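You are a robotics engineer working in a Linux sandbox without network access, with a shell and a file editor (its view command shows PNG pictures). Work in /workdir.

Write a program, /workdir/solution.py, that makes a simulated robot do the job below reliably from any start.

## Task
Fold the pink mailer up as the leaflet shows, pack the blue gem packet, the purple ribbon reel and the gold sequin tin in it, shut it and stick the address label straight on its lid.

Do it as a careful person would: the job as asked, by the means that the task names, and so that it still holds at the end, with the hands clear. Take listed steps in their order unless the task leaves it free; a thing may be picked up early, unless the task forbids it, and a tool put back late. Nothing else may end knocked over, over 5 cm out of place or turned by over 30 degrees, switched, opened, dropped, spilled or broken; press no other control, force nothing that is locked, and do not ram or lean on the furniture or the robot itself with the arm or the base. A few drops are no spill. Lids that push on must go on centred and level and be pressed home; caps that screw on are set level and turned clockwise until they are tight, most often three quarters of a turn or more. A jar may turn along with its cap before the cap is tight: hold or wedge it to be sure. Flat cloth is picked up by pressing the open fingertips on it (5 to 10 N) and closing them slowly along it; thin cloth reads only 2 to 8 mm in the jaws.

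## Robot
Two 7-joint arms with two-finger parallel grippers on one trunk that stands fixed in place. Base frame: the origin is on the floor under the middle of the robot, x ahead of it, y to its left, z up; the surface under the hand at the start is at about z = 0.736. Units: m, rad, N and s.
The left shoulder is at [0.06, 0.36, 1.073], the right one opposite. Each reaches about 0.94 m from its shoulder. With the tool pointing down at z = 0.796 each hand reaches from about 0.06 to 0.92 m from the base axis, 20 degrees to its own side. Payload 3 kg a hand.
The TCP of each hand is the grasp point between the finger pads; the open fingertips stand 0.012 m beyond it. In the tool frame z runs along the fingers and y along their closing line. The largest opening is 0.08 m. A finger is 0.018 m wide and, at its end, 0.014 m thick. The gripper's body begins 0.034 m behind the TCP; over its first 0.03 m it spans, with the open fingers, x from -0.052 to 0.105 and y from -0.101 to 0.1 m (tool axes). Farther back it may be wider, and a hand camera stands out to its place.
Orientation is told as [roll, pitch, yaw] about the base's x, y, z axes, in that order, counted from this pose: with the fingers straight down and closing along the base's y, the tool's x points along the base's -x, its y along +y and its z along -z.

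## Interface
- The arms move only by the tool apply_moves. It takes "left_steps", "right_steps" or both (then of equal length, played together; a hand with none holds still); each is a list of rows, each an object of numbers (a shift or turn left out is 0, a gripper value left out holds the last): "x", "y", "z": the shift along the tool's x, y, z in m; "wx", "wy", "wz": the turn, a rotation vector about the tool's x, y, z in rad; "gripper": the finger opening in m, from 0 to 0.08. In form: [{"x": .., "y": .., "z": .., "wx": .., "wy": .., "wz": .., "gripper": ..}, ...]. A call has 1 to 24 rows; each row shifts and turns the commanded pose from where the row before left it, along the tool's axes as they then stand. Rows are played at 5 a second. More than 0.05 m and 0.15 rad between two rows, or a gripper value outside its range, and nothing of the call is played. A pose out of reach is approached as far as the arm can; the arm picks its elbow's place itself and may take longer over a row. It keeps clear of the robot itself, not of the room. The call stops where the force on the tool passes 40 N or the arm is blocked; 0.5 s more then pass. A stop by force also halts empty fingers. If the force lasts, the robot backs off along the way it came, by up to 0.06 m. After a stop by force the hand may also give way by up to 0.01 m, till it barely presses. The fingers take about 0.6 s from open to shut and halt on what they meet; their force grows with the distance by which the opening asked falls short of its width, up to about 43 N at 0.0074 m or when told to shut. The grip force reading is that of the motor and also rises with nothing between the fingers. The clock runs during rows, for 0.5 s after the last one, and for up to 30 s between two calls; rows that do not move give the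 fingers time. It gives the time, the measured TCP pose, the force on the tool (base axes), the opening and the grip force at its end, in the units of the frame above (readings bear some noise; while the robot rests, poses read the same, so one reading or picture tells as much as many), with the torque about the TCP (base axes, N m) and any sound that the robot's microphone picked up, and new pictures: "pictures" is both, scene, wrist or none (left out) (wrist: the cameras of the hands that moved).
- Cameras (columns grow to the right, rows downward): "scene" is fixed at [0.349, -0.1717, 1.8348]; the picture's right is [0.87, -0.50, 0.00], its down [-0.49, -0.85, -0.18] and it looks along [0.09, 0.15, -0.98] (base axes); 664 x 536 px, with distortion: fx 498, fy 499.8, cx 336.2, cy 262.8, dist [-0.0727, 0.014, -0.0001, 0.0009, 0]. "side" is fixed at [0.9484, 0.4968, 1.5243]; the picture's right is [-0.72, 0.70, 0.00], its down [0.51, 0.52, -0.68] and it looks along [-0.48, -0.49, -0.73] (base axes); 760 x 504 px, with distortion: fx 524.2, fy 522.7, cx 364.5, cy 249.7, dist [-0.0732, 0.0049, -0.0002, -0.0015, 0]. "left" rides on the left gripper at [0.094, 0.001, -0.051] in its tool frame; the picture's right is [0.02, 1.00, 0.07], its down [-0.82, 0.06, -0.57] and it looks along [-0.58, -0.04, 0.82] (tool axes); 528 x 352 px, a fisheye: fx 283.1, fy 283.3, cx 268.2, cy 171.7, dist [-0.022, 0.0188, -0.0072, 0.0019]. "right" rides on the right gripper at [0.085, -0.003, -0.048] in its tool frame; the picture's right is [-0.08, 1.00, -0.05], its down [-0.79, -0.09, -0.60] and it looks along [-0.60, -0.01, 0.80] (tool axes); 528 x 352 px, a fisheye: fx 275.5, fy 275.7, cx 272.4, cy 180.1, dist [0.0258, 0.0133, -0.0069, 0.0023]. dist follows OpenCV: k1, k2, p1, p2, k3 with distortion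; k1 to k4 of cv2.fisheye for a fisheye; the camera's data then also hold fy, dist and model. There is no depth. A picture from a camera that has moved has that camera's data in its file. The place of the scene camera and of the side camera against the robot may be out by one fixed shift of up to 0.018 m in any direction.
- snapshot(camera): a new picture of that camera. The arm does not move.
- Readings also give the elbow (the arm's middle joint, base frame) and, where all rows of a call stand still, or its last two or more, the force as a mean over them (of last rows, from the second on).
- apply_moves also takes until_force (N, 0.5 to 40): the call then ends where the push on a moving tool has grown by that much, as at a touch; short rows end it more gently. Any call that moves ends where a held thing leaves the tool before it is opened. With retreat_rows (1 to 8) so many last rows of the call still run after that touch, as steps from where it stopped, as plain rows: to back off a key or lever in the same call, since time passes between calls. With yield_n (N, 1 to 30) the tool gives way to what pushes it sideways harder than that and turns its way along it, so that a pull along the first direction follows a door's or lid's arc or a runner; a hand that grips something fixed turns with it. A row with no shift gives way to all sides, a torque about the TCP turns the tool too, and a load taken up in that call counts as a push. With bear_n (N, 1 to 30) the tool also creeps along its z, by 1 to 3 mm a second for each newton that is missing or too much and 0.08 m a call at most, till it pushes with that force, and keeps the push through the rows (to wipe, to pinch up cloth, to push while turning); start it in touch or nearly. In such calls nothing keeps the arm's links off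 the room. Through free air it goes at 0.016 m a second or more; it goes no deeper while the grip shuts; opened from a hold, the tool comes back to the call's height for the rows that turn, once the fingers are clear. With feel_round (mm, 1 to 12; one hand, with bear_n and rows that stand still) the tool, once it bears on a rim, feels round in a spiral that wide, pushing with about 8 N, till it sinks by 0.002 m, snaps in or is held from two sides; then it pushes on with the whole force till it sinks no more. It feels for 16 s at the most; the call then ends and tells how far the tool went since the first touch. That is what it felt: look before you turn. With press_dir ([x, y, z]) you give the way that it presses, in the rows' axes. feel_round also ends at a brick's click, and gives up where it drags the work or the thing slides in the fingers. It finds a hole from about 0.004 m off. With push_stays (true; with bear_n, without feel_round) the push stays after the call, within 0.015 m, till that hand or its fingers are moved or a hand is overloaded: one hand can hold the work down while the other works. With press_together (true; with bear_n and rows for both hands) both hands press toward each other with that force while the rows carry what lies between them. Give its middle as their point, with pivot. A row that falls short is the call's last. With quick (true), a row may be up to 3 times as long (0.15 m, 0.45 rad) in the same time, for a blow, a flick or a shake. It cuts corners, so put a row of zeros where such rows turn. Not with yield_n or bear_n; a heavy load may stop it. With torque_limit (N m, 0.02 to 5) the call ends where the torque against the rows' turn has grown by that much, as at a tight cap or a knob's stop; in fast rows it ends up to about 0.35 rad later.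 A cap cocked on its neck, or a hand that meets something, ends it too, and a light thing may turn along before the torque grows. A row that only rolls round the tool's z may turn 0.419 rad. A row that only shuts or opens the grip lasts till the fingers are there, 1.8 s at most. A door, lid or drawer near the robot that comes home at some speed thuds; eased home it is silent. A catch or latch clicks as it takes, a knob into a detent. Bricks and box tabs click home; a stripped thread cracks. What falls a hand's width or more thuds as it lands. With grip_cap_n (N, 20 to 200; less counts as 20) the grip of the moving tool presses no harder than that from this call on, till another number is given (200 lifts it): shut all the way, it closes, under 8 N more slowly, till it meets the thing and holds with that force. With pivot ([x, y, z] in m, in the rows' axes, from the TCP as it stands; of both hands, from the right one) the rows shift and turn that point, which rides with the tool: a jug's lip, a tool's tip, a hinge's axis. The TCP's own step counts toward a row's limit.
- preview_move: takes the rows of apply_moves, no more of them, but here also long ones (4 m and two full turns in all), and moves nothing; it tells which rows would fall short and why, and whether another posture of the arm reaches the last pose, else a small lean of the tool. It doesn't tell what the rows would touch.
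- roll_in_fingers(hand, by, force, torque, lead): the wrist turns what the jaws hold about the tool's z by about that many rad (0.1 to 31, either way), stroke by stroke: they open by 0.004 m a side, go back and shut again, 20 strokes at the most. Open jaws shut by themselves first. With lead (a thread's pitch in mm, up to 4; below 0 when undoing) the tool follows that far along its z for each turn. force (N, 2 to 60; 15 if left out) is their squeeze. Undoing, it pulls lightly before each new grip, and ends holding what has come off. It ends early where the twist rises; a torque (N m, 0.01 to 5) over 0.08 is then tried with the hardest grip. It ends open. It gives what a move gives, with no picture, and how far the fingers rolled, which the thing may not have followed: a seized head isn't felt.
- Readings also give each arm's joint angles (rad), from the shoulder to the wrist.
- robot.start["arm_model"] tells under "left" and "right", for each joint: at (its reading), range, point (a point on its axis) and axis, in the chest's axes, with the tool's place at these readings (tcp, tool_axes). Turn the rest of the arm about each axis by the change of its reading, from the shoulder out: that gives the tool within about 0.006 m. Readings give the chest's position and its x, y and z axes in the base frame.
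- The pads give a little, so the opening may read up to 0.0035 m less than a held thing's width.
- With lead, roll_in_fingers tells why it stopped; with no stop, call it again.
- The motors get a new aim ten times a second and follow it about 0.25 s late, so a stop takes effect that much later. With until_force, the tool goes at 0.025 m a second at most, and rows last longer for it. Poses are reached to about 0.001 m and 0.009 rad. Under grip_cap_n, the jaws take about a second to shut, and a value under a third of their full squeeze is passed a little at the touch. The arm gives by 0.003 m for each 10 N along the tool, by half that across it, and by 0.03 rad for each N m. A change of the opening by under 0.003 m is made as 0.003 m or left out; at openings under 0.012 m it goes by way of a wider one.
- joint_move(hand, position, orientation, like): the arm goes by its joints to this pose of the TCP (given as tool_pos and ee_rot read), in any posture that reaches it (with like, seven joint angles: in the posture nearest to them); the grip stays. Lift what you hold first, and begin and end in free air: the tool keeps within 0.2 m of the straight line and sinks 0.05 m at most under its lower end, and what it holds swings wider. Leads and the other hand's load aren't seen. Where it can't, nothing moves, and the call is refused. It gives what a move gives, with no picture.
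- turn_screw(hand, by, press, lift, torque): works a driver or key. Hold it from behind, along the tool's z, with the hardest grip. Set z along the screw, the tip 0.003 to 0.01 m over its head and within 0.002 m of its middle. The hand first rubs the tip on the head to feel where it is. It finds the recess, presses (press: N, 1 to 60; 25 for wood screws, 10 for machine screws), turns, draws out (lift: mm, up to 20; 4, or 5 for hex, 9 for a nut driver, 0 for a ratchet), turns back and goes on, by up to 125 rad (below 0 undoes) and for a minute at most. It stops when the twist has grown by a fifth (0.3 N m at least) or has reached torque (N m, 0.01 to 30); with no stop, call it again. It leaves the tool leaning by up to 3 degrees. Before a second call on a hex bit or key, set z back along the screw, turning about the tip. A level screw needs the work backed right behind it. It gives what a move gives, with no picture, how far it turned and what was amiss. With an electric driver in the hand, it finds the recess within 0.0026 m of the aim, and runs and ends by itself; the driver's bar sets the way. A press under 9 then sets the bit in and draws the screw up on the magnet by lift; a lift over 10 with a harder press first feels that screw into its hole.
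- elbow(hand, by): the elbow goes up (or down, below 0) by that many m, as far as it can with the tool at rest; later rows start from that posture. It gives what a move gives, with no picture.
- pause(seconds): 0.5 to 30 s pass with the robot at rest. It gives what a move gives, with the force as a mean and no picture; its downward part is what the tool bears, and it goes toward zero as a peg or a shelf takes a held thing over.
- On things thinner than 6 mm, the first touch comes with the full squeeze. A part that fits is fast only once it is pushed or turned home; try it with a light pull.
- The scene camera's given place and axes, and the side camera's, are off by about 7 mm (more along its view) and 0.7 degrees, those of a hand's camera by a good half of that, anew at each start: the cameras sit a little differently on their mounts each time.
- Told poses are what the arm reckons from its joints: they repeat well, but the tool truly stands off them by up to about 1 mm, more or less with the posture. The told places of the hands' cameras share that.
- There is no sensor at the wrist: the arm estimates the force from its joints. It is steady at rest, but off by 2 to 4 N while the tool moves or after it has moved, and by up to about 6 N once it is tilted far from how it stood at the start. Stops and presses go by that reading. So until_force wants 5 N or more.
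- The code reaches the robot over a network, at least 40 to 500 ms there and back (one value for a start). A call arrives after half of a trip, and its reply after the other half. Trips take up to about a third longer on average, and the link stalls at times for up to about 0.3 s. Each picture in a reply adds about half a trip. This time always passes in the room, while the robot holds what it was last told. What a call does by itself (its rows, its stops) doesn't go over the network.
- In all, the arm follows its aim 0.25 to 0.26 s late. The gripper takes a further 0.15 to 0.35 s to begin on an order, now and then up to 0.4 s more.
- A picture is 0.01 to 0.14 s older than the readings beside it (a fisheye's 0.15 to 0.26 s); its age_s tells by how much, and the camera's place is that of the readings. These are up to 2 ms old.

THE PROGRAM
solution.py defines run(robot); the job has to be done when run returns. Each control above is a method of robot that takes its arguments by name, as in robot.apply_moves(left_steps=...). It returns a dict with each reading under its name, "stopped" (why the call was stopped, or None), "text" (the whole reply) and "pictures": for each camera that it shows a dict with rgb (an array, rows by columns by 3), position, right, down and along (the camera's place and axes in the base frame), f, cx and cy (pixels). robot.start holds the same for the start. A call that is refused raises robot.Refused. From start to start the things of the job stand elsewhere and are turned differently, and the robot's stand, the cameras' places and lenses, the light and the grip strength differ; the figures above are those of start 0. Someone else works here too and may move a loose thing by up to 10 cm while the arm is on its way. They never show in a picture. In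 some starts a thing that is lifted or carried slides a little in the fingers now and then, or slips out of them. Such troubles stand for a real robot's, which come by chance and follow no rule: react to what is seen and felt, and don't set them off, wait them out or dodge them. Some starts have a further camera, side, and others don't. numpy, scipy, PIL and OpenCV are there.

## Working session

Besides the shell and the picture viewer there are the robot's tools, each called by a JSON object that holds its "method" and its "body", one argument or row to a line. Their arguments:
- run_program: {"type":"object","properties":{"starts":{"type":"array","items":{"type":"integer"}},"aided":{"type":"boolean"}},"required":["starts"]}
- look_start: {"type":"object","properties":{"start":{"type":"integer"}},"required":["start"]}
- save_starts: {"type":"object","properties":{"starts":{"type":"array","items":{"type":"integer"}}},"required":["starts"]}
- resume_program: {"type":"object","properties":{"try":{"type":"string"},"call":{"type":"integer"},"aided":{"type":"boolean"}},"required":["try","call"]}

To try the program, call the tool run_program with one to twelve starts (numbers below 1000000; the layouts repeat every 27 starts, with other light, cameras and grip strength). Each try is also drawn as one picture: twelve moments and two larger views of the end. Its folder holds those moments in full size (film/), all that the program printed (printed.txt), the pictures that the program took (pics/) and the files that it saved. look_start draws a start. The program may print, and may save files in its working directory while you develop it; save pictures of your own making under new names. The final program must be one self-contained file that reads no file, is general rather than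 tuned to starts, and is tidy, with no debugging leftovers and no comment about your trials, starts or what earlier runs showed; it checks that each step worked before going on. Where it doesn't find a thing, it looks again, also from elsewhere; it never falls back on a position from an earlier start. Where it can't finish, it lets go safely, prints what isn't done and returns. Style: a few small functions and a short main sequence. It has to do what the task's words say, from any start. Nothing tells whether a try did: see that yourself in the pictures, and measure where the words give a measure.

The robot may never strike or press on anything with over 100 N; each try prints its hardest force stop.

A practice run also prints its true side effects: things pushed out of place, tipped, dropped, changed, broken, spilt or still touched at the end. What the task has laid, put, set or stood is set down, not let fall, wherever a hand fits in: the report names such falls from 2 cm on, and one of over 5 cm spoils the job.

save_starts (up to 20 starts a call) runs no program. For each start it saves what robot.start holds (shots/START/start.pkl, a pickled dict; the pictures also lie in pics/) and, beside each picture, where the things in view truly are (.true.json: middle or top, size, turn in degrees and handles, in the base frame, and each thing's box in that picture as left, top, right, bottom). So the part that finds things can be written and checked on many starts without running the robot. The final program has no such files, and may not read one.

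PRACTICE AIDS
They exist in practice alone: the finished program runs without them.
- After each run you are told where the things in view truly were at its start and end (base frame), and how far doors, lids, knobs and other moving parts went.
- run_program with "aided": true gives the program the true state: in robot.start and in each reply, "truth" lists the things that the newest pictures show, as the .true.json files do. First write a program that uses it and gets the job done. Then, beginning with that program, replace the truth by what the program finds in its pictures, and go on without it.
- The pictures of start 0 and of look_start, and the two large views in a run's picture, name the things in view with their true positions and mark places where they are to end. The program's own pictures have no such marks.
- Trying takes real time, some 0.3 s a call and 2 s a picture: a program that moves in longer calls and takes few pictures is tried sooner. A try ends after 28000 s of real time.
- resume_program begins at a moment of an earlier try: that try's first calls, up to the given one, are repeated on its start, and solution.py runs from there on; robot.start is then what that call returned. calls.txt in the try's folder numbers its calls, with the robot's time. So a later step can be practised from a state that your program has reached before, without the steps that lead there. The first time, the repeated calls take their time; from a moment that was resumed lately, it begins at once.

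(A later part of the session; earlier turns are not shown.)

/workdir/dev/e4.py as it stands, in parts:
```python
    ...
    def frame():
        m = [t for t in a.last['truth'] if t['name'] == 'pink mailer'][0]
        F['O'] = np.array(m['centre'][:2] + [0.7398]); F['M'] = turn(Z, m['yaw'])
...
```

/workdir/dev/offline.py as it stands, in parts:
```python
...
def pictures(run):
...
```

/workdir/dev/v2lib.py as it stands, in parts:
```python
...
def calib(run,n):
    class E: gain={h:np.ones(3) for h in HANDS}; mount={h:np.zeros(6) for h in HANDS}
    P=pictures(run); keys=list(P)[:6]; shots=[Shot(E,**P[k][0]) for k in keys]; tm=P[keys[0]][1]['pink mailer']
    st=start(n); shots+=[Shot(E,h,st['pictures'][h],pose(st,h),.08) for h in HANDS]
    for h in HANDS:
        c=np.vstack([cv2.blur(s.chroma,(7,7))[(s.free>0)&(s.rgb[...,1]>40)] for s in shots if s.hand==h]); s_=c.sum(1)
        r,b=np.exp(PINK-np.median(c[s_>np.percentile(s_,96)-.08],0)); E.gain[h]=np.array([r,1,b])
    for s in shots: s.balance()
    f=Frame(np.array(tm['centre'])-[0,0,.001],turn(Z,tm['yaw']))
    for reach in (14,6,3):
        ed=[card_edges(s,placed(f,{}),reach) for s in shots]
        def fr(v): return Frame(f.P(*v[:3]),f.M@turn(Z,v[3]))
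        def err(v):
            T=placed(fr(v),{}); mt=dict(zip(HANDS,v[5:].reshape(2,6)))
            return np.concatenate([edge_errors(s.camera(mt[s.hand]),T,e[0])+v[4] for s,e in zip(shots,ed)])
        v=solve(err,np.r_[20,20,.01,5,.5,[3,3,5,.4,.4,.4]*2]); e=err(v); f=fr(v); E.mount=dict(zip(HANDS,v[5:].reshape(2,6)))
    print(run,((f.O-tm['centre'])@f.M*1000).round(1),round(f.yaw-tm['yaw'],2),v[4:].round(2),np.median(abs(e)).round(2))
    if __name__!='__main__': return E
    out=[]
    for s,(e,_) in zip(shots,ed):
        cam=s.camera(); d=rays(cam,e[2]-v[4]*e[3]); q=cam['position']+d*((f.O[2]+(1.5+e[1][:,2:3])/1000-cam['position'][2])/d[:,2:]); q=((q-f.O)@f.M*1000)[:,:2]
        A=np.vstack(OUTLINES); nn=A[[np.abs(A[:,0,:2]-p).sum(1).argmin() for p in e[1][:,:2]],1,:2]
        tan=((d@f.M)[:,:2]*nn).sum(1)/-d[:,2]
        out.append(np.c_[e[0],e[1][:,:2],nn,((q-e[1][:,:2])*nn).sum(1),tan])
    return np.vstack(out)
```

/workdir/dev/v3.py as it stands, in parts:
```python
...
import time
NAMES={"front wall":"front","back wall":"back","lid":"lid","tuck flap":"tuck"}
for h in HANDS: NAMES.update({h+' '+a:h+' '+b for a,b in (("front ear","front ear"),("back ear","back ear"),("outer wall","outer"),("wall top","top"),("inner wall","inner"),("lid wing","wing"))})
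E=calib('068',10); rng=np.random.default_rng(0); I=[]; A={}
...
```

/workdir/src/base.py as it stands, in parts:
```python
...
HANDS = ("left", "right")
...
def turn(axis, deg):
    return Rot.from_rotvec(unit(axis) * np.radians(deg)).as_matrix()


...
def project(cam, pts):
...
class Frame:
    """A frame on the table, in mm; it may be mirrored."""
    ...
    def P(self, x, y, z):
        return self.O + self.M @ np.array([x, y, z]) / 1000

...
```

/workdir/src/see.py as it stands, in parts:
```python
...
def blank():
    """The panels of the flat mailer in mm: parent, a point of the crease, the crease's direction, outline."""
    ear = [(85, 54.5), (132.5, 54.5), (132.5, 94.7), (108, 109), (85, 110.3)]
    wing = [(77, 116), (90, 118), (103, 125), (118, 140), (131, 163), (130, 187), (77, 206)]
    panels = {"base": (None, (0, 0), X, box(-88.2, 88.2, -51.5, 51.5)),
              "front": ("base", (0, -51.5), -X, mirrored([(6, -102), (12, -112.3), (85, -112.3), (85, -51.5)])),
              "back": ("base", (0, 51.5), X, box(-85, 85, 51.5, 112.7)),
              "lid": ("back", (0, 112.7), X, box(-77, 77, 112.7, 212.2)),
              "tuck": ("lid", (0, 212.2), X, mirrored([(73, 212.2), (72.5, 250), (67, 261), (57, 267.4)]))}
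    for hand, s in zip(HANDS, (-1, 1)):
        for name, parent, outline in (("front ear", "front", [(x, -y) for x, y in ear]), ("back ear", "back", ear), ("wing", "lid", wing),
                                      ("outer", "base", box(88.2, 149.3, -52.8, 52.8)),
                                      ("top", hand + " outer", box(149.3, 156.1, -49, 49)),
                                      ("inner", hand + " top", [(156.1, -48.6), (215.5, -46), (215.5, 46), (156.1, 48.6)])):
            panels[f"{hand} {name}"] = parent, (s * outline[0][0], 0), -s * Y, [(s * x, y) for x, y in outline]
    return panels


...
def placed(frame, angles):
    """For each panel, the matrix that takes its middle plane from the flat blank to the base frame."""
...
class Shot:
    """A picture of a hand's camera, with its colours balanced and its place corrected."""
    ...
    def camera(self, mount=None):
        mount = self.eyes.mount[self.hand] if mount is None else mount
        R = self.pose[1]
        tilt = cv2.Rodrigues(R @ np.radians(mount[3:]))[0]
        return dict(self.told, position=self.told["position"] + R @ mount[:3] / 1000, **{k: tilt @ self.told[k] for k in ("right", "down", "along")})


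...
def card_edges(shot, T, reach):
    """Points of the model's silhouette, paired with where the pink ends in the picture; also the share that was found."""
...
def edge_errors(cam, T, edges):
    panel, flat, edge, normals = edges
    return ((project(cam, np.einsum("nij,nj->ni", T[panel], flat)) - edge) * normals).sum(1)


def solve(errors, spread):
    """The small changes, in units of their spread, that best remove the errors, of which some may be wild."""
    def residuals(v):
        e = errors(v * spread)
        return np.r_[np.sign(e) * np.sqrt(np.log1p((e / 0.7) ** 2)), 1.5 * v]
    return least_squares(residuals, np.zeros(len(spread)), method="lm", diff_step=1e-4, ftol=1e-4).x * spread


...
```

View /workdir/v/a.png

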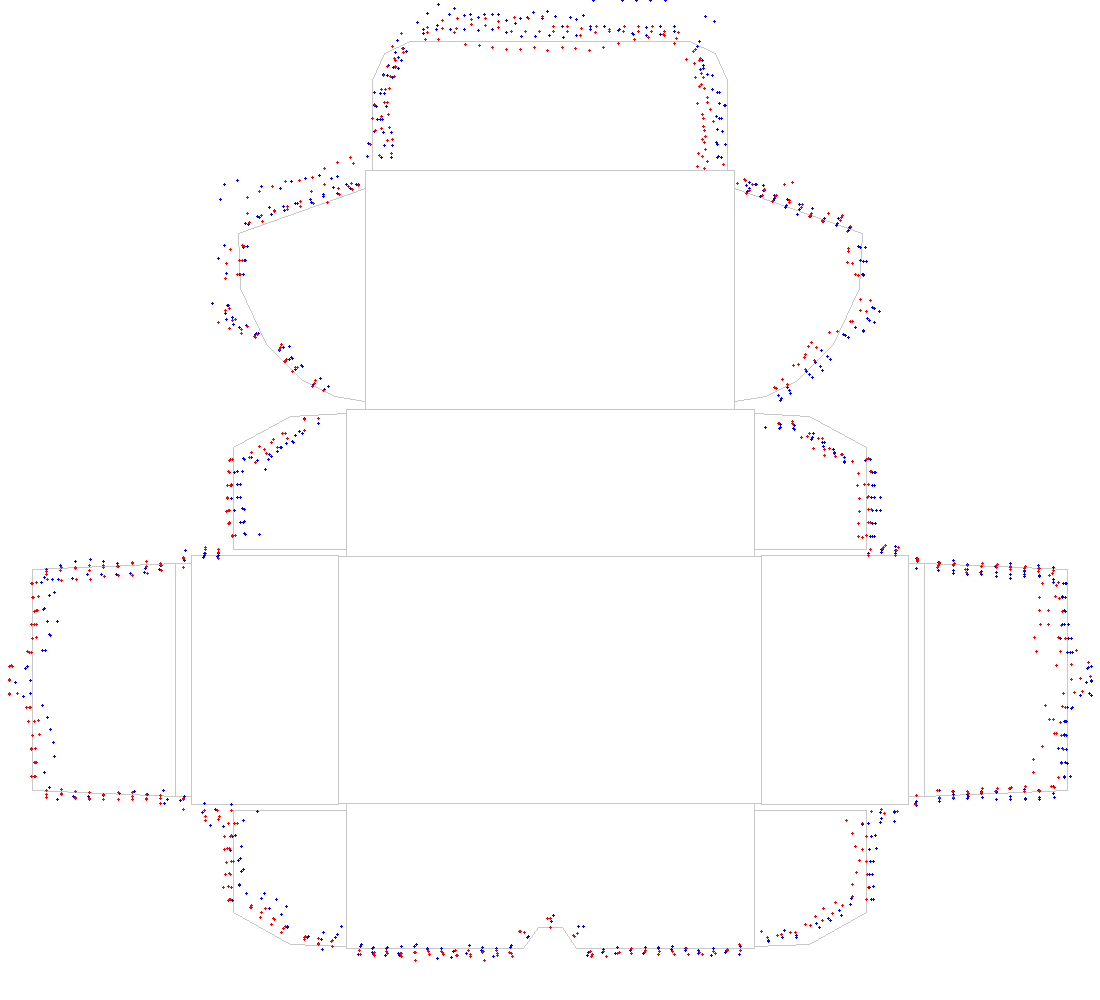

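```bash
cd /workdir && cat > dev/v4.py <<'EOF'
from v2lib import *
NAMES={"front wall":"front","back wall":"back","lid":"lid","tuck flap":"tuck"}
for h in HANDS: NAMES.update({h+' '+a:h+' '+b for a,b in (("front ear","front ear"),("back ear","back ear"),("outer wall","outer"),("wall top","top"),("inner wall","inner"),("lid wing","wing"))})
E=calib('068',10); I=[]; A={}; data=[]
for run in ('068','071','073'):
  for k,(kw,T,i) in pictures(run).items():
    A.update({v:T['pink mailer '+n]['now'] for n,v in NAMES.items() if 'pink mailer '+n in T})
    if abs(kw['pose'][0][2]-.7353-.252)>.003 or k<100 or k in (256,339): continue
    s=Shot(E,**kw); tm=T['pink mailer']; f=Frame(tm['centre'][:2]+[.735],turn(Z,tm['yaw']))
    data.append((k,s,f,dict(A),card_edges(s,placed(f,A),5)[0]))
    if k in (127,225,232,375,383,384,461,476,500):
        im=cv2.resize(np.uint8(np.clip(s.rgb*1.2,0,255))[:,:,::-1],None,fx=2,fy=2); Tm=placed(f,A); e=data[-1][-1]
        for c,t in zip(CORNERS,Tm): cv2.polylines(im,[np.int32(project(s.camera(),c@t.T)*2+1)],True,(255,255,0))
        for p in e[2]: cv2.circle(im,tuple(np.int32(p*2+1)),1,(0,255,0),-1)
        c=np.int32(np.clip(e[2].mean(0)*2,230,(1056-230,704-230))); I.append(im[c[1]-230:c[1]+230,c[0]-230:c[0]+230])
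cv2.imwrite('/workdir/v/a.png',np.vstack([np.hstack(I[i:i+3]) for i in (0,3,6)]))
K=['front','back','lid','tuck','outer','top','wing','ear']
def placed2(frame,angles,w):
    T={None:np.c_[frame.M/1000,frame.P(0,0,1.5)]}
    for name,(parent,(x,y),axis,_) in PANELS.items():
        k=name.split()[-1]; d=w[K.index(k)] if k in K else 0
        A,R=T[parent][:,:3],cv2.Rodrigues(axis*np.radians(angles.get(name,0)))[0]
        T[name]=np.c_[A@R,T[parent][:,3]+(A-A@R)@(x+d*np.sign(x),y+d*np.sign(y),w[-1])]
    return np.array([T[n] for n in PANELS])
def err(v):
    mt={h:E.mount[h]+d for h,d in zip(HANDS,v[9:21].reshape(2,6))}
    return np.concatenate([edge_errors(s.camera(mt[s.hand]),placed2(f,A,v[:9]),e)+v[21] for k,s,f,A,e in data])
for sp in ([1e-4]*21,[2]*9+[1e-4]*12,[2]*9+[1,1,1,.2,.2,.2]*2):
    v=solve(err,np.r_[sp,1]); print(dict(zip(K+['z'],v[:9].round(1).tolist())),v[9:].round(2),np.percentile(abs(err(v)),[50,90]).round(2))
EOF
python dev/v4.py
```

```text
068 [-0.6  0.5 -1. ] 0.33 [ 0.42 -4.4   0.54  7.73  0.01  0.3  -0.03  3.12  0.7  -2.11  0.42 -0.41 -0.42] 0.21
{'front': 0.0, 'back': -0.0, 'lid': 0.0, 'tuck': -0.0, 'outer': -0.0, 'top': 0.0, 'wing': -0.0, 'ear': 0.0, 'z': -0.0} [-0.   -0.   -0.    0.   -0.    0.   -0.   -0.   -0.    0.   -0.    0.    0.25] [0.75 2.28]
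{'front': 0.2, 'back': 0.3, 'lid': 0.4, 'tuck': -1.3, 'outer': 0.1, 'top': 1.0, 'wing': -0.4, 'ear': 0.4, 'z': -0.7} [-0.   -0.   -0.    0.   -0.    0.   -0.   -0.   -0.    0.   -0.    0.    0.34] [0.66 2.16]
{'front': -0.6, 'back': -0.1, 'lid': 0.1, 'tuck': -1.1, 'outer': -0.8, 'top': 0.5, 'wing': -0.2, 'ear': 1.1, 'z': 0.4} [ 0.69  2.63 -1.88  0.36 -0.07  0.49  0.81 -3.94 -0.48 -0.48 -0.18 -0.3   0.45] [0.53 1.68]
```

View /workdir/v/a.png

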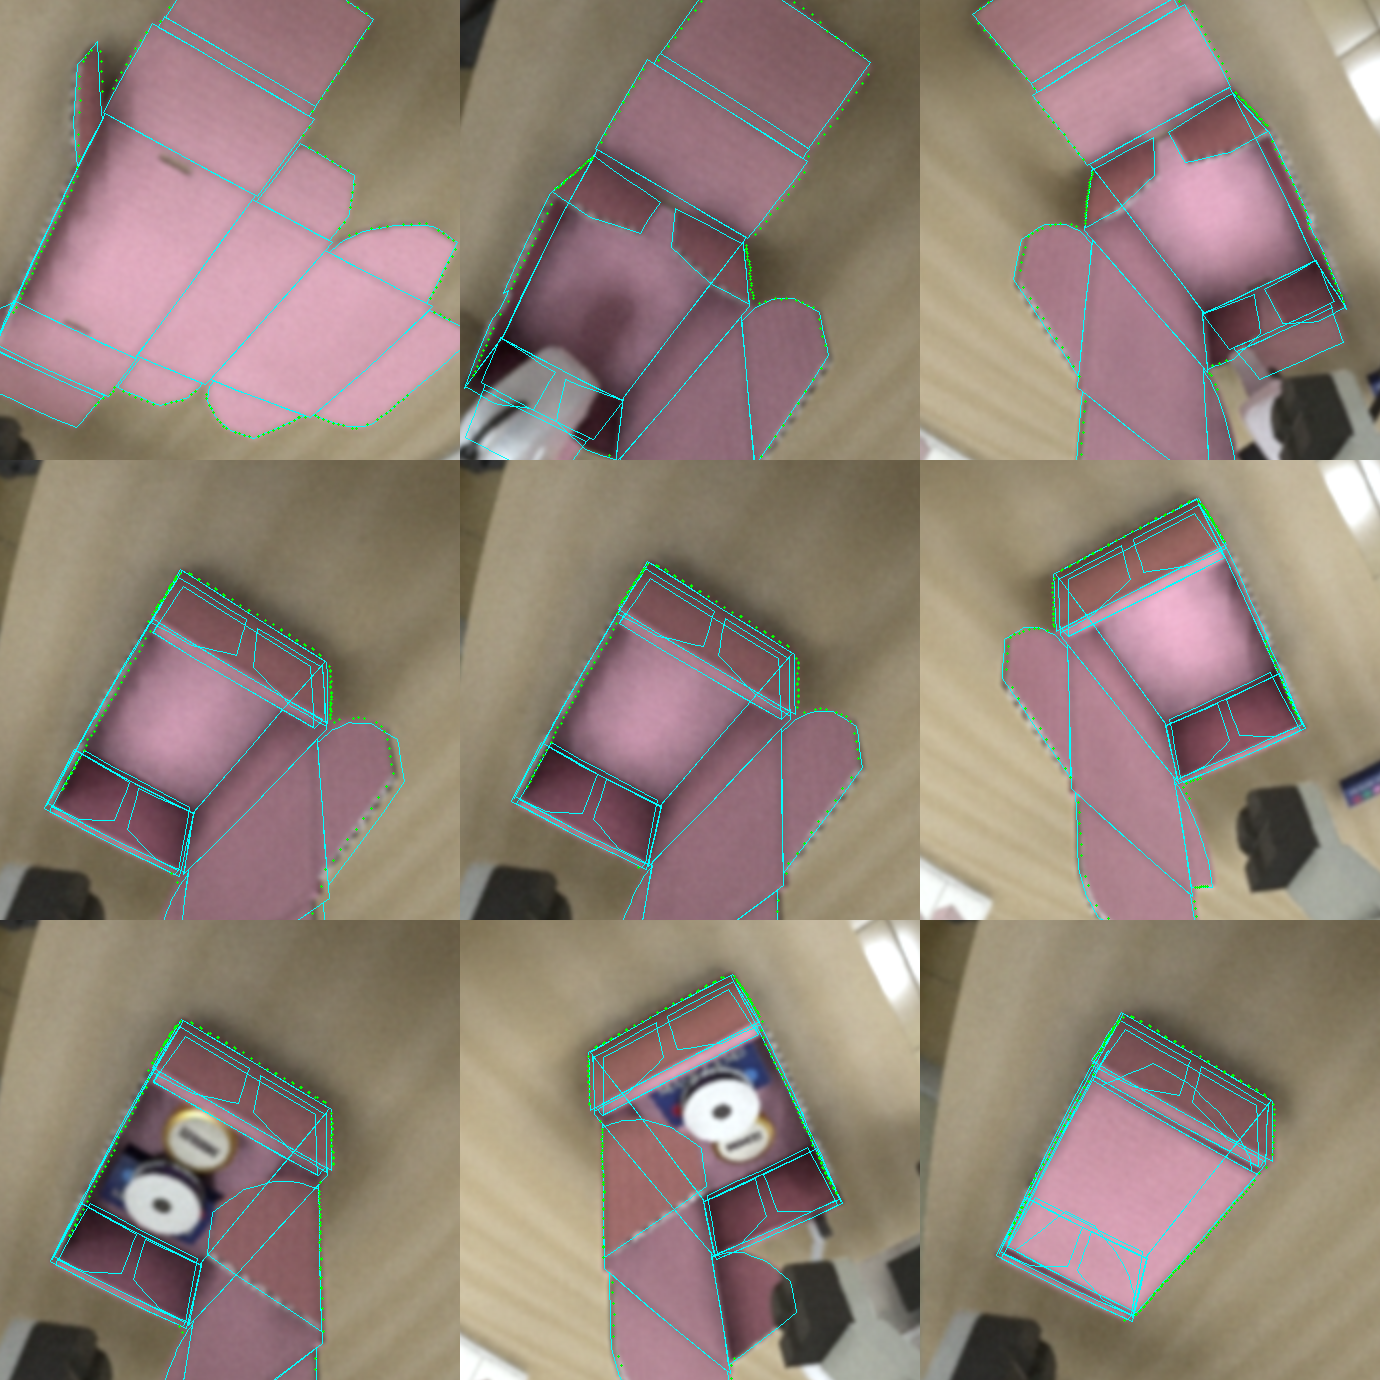

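```bash
cd /workdir && ls -la . src dev && cat mk && wc -l src/*.py
```

```text
.:
total 88
drwxr-xr-x 10 agent agent  4096 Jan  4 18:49 .
drwxr-xr-x 22 root  root   4096 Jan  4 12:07 ..
drwxr-xr-x  2 agent agent  4096 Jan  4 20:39 __pycache__
drwxr-xr-x  2 agent agent  4096 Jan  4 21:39 dev
-rwxr-xr-x  1 agent agent   126 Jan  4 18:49 mk
drwxr-xr-x  2 agent agent  4096 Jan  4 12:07 pics
drwxr-xr-x 78 agent agent  4096 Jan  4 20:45 runs
drwxr-xr-x 29 agent agent  4096 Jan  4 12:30 shots
-rw-r--r--  1 agent agent 36406 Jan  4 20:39 solution.py
drwxr-xr-x  2 agent agent  4096 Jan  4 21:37 src
drwxr-xr-x  3 agent agent  4096 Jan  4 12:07 start0
drwxr-xr-x  2 agent agent  4096 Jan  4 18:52 v

dev:
total 220
drwxr-xr-x  2 agent agent 4096 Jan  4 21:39 .
drwxr-xr-x 10 agent agent 4096 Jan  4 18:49 ..
-rw-r--r--  1 agent agent  542 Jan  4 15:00 a.py
-rw-r--r--  1 agent agent 4187 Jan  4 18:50 arm.py
-rw-r--r--  1 agent agent 2444 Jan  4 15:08 box.py
-rw-r--r--  1 agent agent 2588 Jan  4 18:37 dbg.py
-rw-r--r--  1 agent agent 1364 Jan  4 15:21 defl.py
-rw-r--r--  1 agent agent 1360 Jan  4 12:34 e1.py
-rw-r--r--  1 agent agent 2620 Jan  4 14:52 e10.py
-rw-r--r--  1 agent agent   91 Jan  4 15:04 e11.py
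-rw-r--r--  1 agent agent  496 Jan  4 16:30 e12.py
-rw-r--r--  1 agent agent 1424 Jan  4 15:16 e13.py
-rw-r--r--  1 agent agent  309 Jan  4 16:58 e14.py
-rw-r--r--  1 agent agent  372 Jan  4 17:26 e15.py
-rw-r--r--  1 agent agent  599 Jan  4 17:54 e16.py
-rw-r--r--  1 agent agent  353 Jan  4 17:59 e17.py
-rw-r--r--  1 agent agent  659 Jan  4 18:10 e18.py
-rw-r--r--  1 agent agent  164 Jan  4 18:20 e19.py
-rw-r--r--  1 agent agent 1602 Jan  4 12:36 e2.py
-rw-r--r--  1 agent agent 1032 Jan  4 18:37 e20.py
-rw-r--r--  1 agent agent 1621 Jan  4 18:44 e21.py
-rw-r--r--  1 agent agent 1883 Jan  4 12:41 e3.py
-rw-r--r--  1 agent agent 2574 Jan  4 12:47 e4.py
-rw-r--r--  1 agent agent 1789 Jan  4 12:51 e5.py
-rw-r--r--  1 agent agent 1861 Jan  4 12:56 e6.py
-rw-r--r--  1 agent agent  876 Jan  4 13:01 e7.py
-rw-r--r--  1 agent agent  849 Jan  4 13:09 e8.py
-rw-r--r--  1 agent agent 1792 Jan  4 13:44 e9.py
-rw-r--r--  1 agent agent 1687 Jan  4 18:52 edge.py
-rw-r--r--  1 agent agent 7678 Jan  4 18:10 fold.py
-rw-r--r--  1 agent agent 1082 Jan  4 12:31 geo.py
-rwxr-xr-x  1 agent agent  202 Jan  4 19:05 grid
-rw-r--r--  1 agent agent 1088 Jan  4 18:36 labik.py
-rw-r--r--  1 agent agent 1115 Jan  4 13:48 lg.py
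-rw-r--r--  1 agent agent 5387 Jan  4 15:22 lib.py
-rw-r--r--  1 agent agent 3283 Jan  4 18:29 lid.py
-rwxr-xr-x  1 agent agent  100 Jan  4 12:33 mk
-rw-r--r--  1 agent agent 3963 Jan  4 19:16 mock.py
-rw-r--r--  1 agent agent  423 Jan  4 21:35 mont.py
-rw-r--r--  1 agent agent 1221 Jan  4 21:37 offline.py
-rw-r--r--  1 agent agent 1733 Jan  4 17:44 prim.py
-rwxr-xr-x  1 agent agent  498 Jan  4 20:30 res
-rw-r--r--  1 agent agent 1191 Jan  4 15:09 s2.py
-rw-r--r--  1 agent agent  764 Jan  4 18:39 sh.py
-rw-r--r--  1 agent agent  570 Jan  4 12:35 sheet.py
-rw-r--r--  1 agent agent 1816 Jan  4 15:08 srch.py
-rw-r--r--  1 agent agent 1846 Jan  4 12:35 tools.py
-rw-r--r--  1 agent agent 2049 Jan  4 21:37 v1.py
-rw-r--r--  1 agent agent 2575 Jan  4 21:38 v2.py
-rw-r--r--  1 agent agent 1839 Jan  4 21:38 v2lib.py
-rw-r--r--  1 agent agent 1752 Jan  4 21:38 v3.py
-rw-r--r--  1 agent agent 2158 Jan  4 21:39 v4.py

src:
total 76
drwxr-xr-x  2 agent agent  4096 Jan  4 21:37 .
drwxr-xr-x 10 agent agent  4096 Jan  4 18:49 ..
-rw-r--r--  1 agent agent  8011 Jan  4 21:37 base.py
-rw-r--r--  1 agent agent  2917 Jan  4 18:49 dbg.py
-rw-r--r--  1 agent agent  1981 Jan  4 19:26 e1.py
-rw-r--r--  1 agent agent   895 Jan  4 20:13 e2.py
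-rw-r--r--  1 agent agent 11632 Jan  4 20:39 fold.py
-rw-r--r--  1 agent agent   448 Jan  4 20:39 r.py
-rw-r--r--  1 agent agent 10913 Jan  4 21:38 see.py
-rw-r--r--  1 agent agent  1815 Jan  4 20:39 t1.py
-rw-r--r--  1 agent agent   112 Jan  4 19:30 t2.py
-rw-r--r--  1 agent agent  8189 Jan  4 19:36 things.py
-rw-r--r--  1 agent agent  3479 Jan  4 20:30 true.py
#!/bin/bash
cd /workdir/src; cat $(for f in "$@"; do echo $f.py; done) > ../solution.py; python3 -m py_compile ../solution.py
  208 src/base.py
   82 src/dbg.py
   31 src/e1.py
   14 src/e2.py
  256 src/fold.py
    2 src/r.py
  214 src/see.py
   35 src/t1.py
    5 src/t2.py
  161 src/things.py
   63 src/true.py
 1071 total
```

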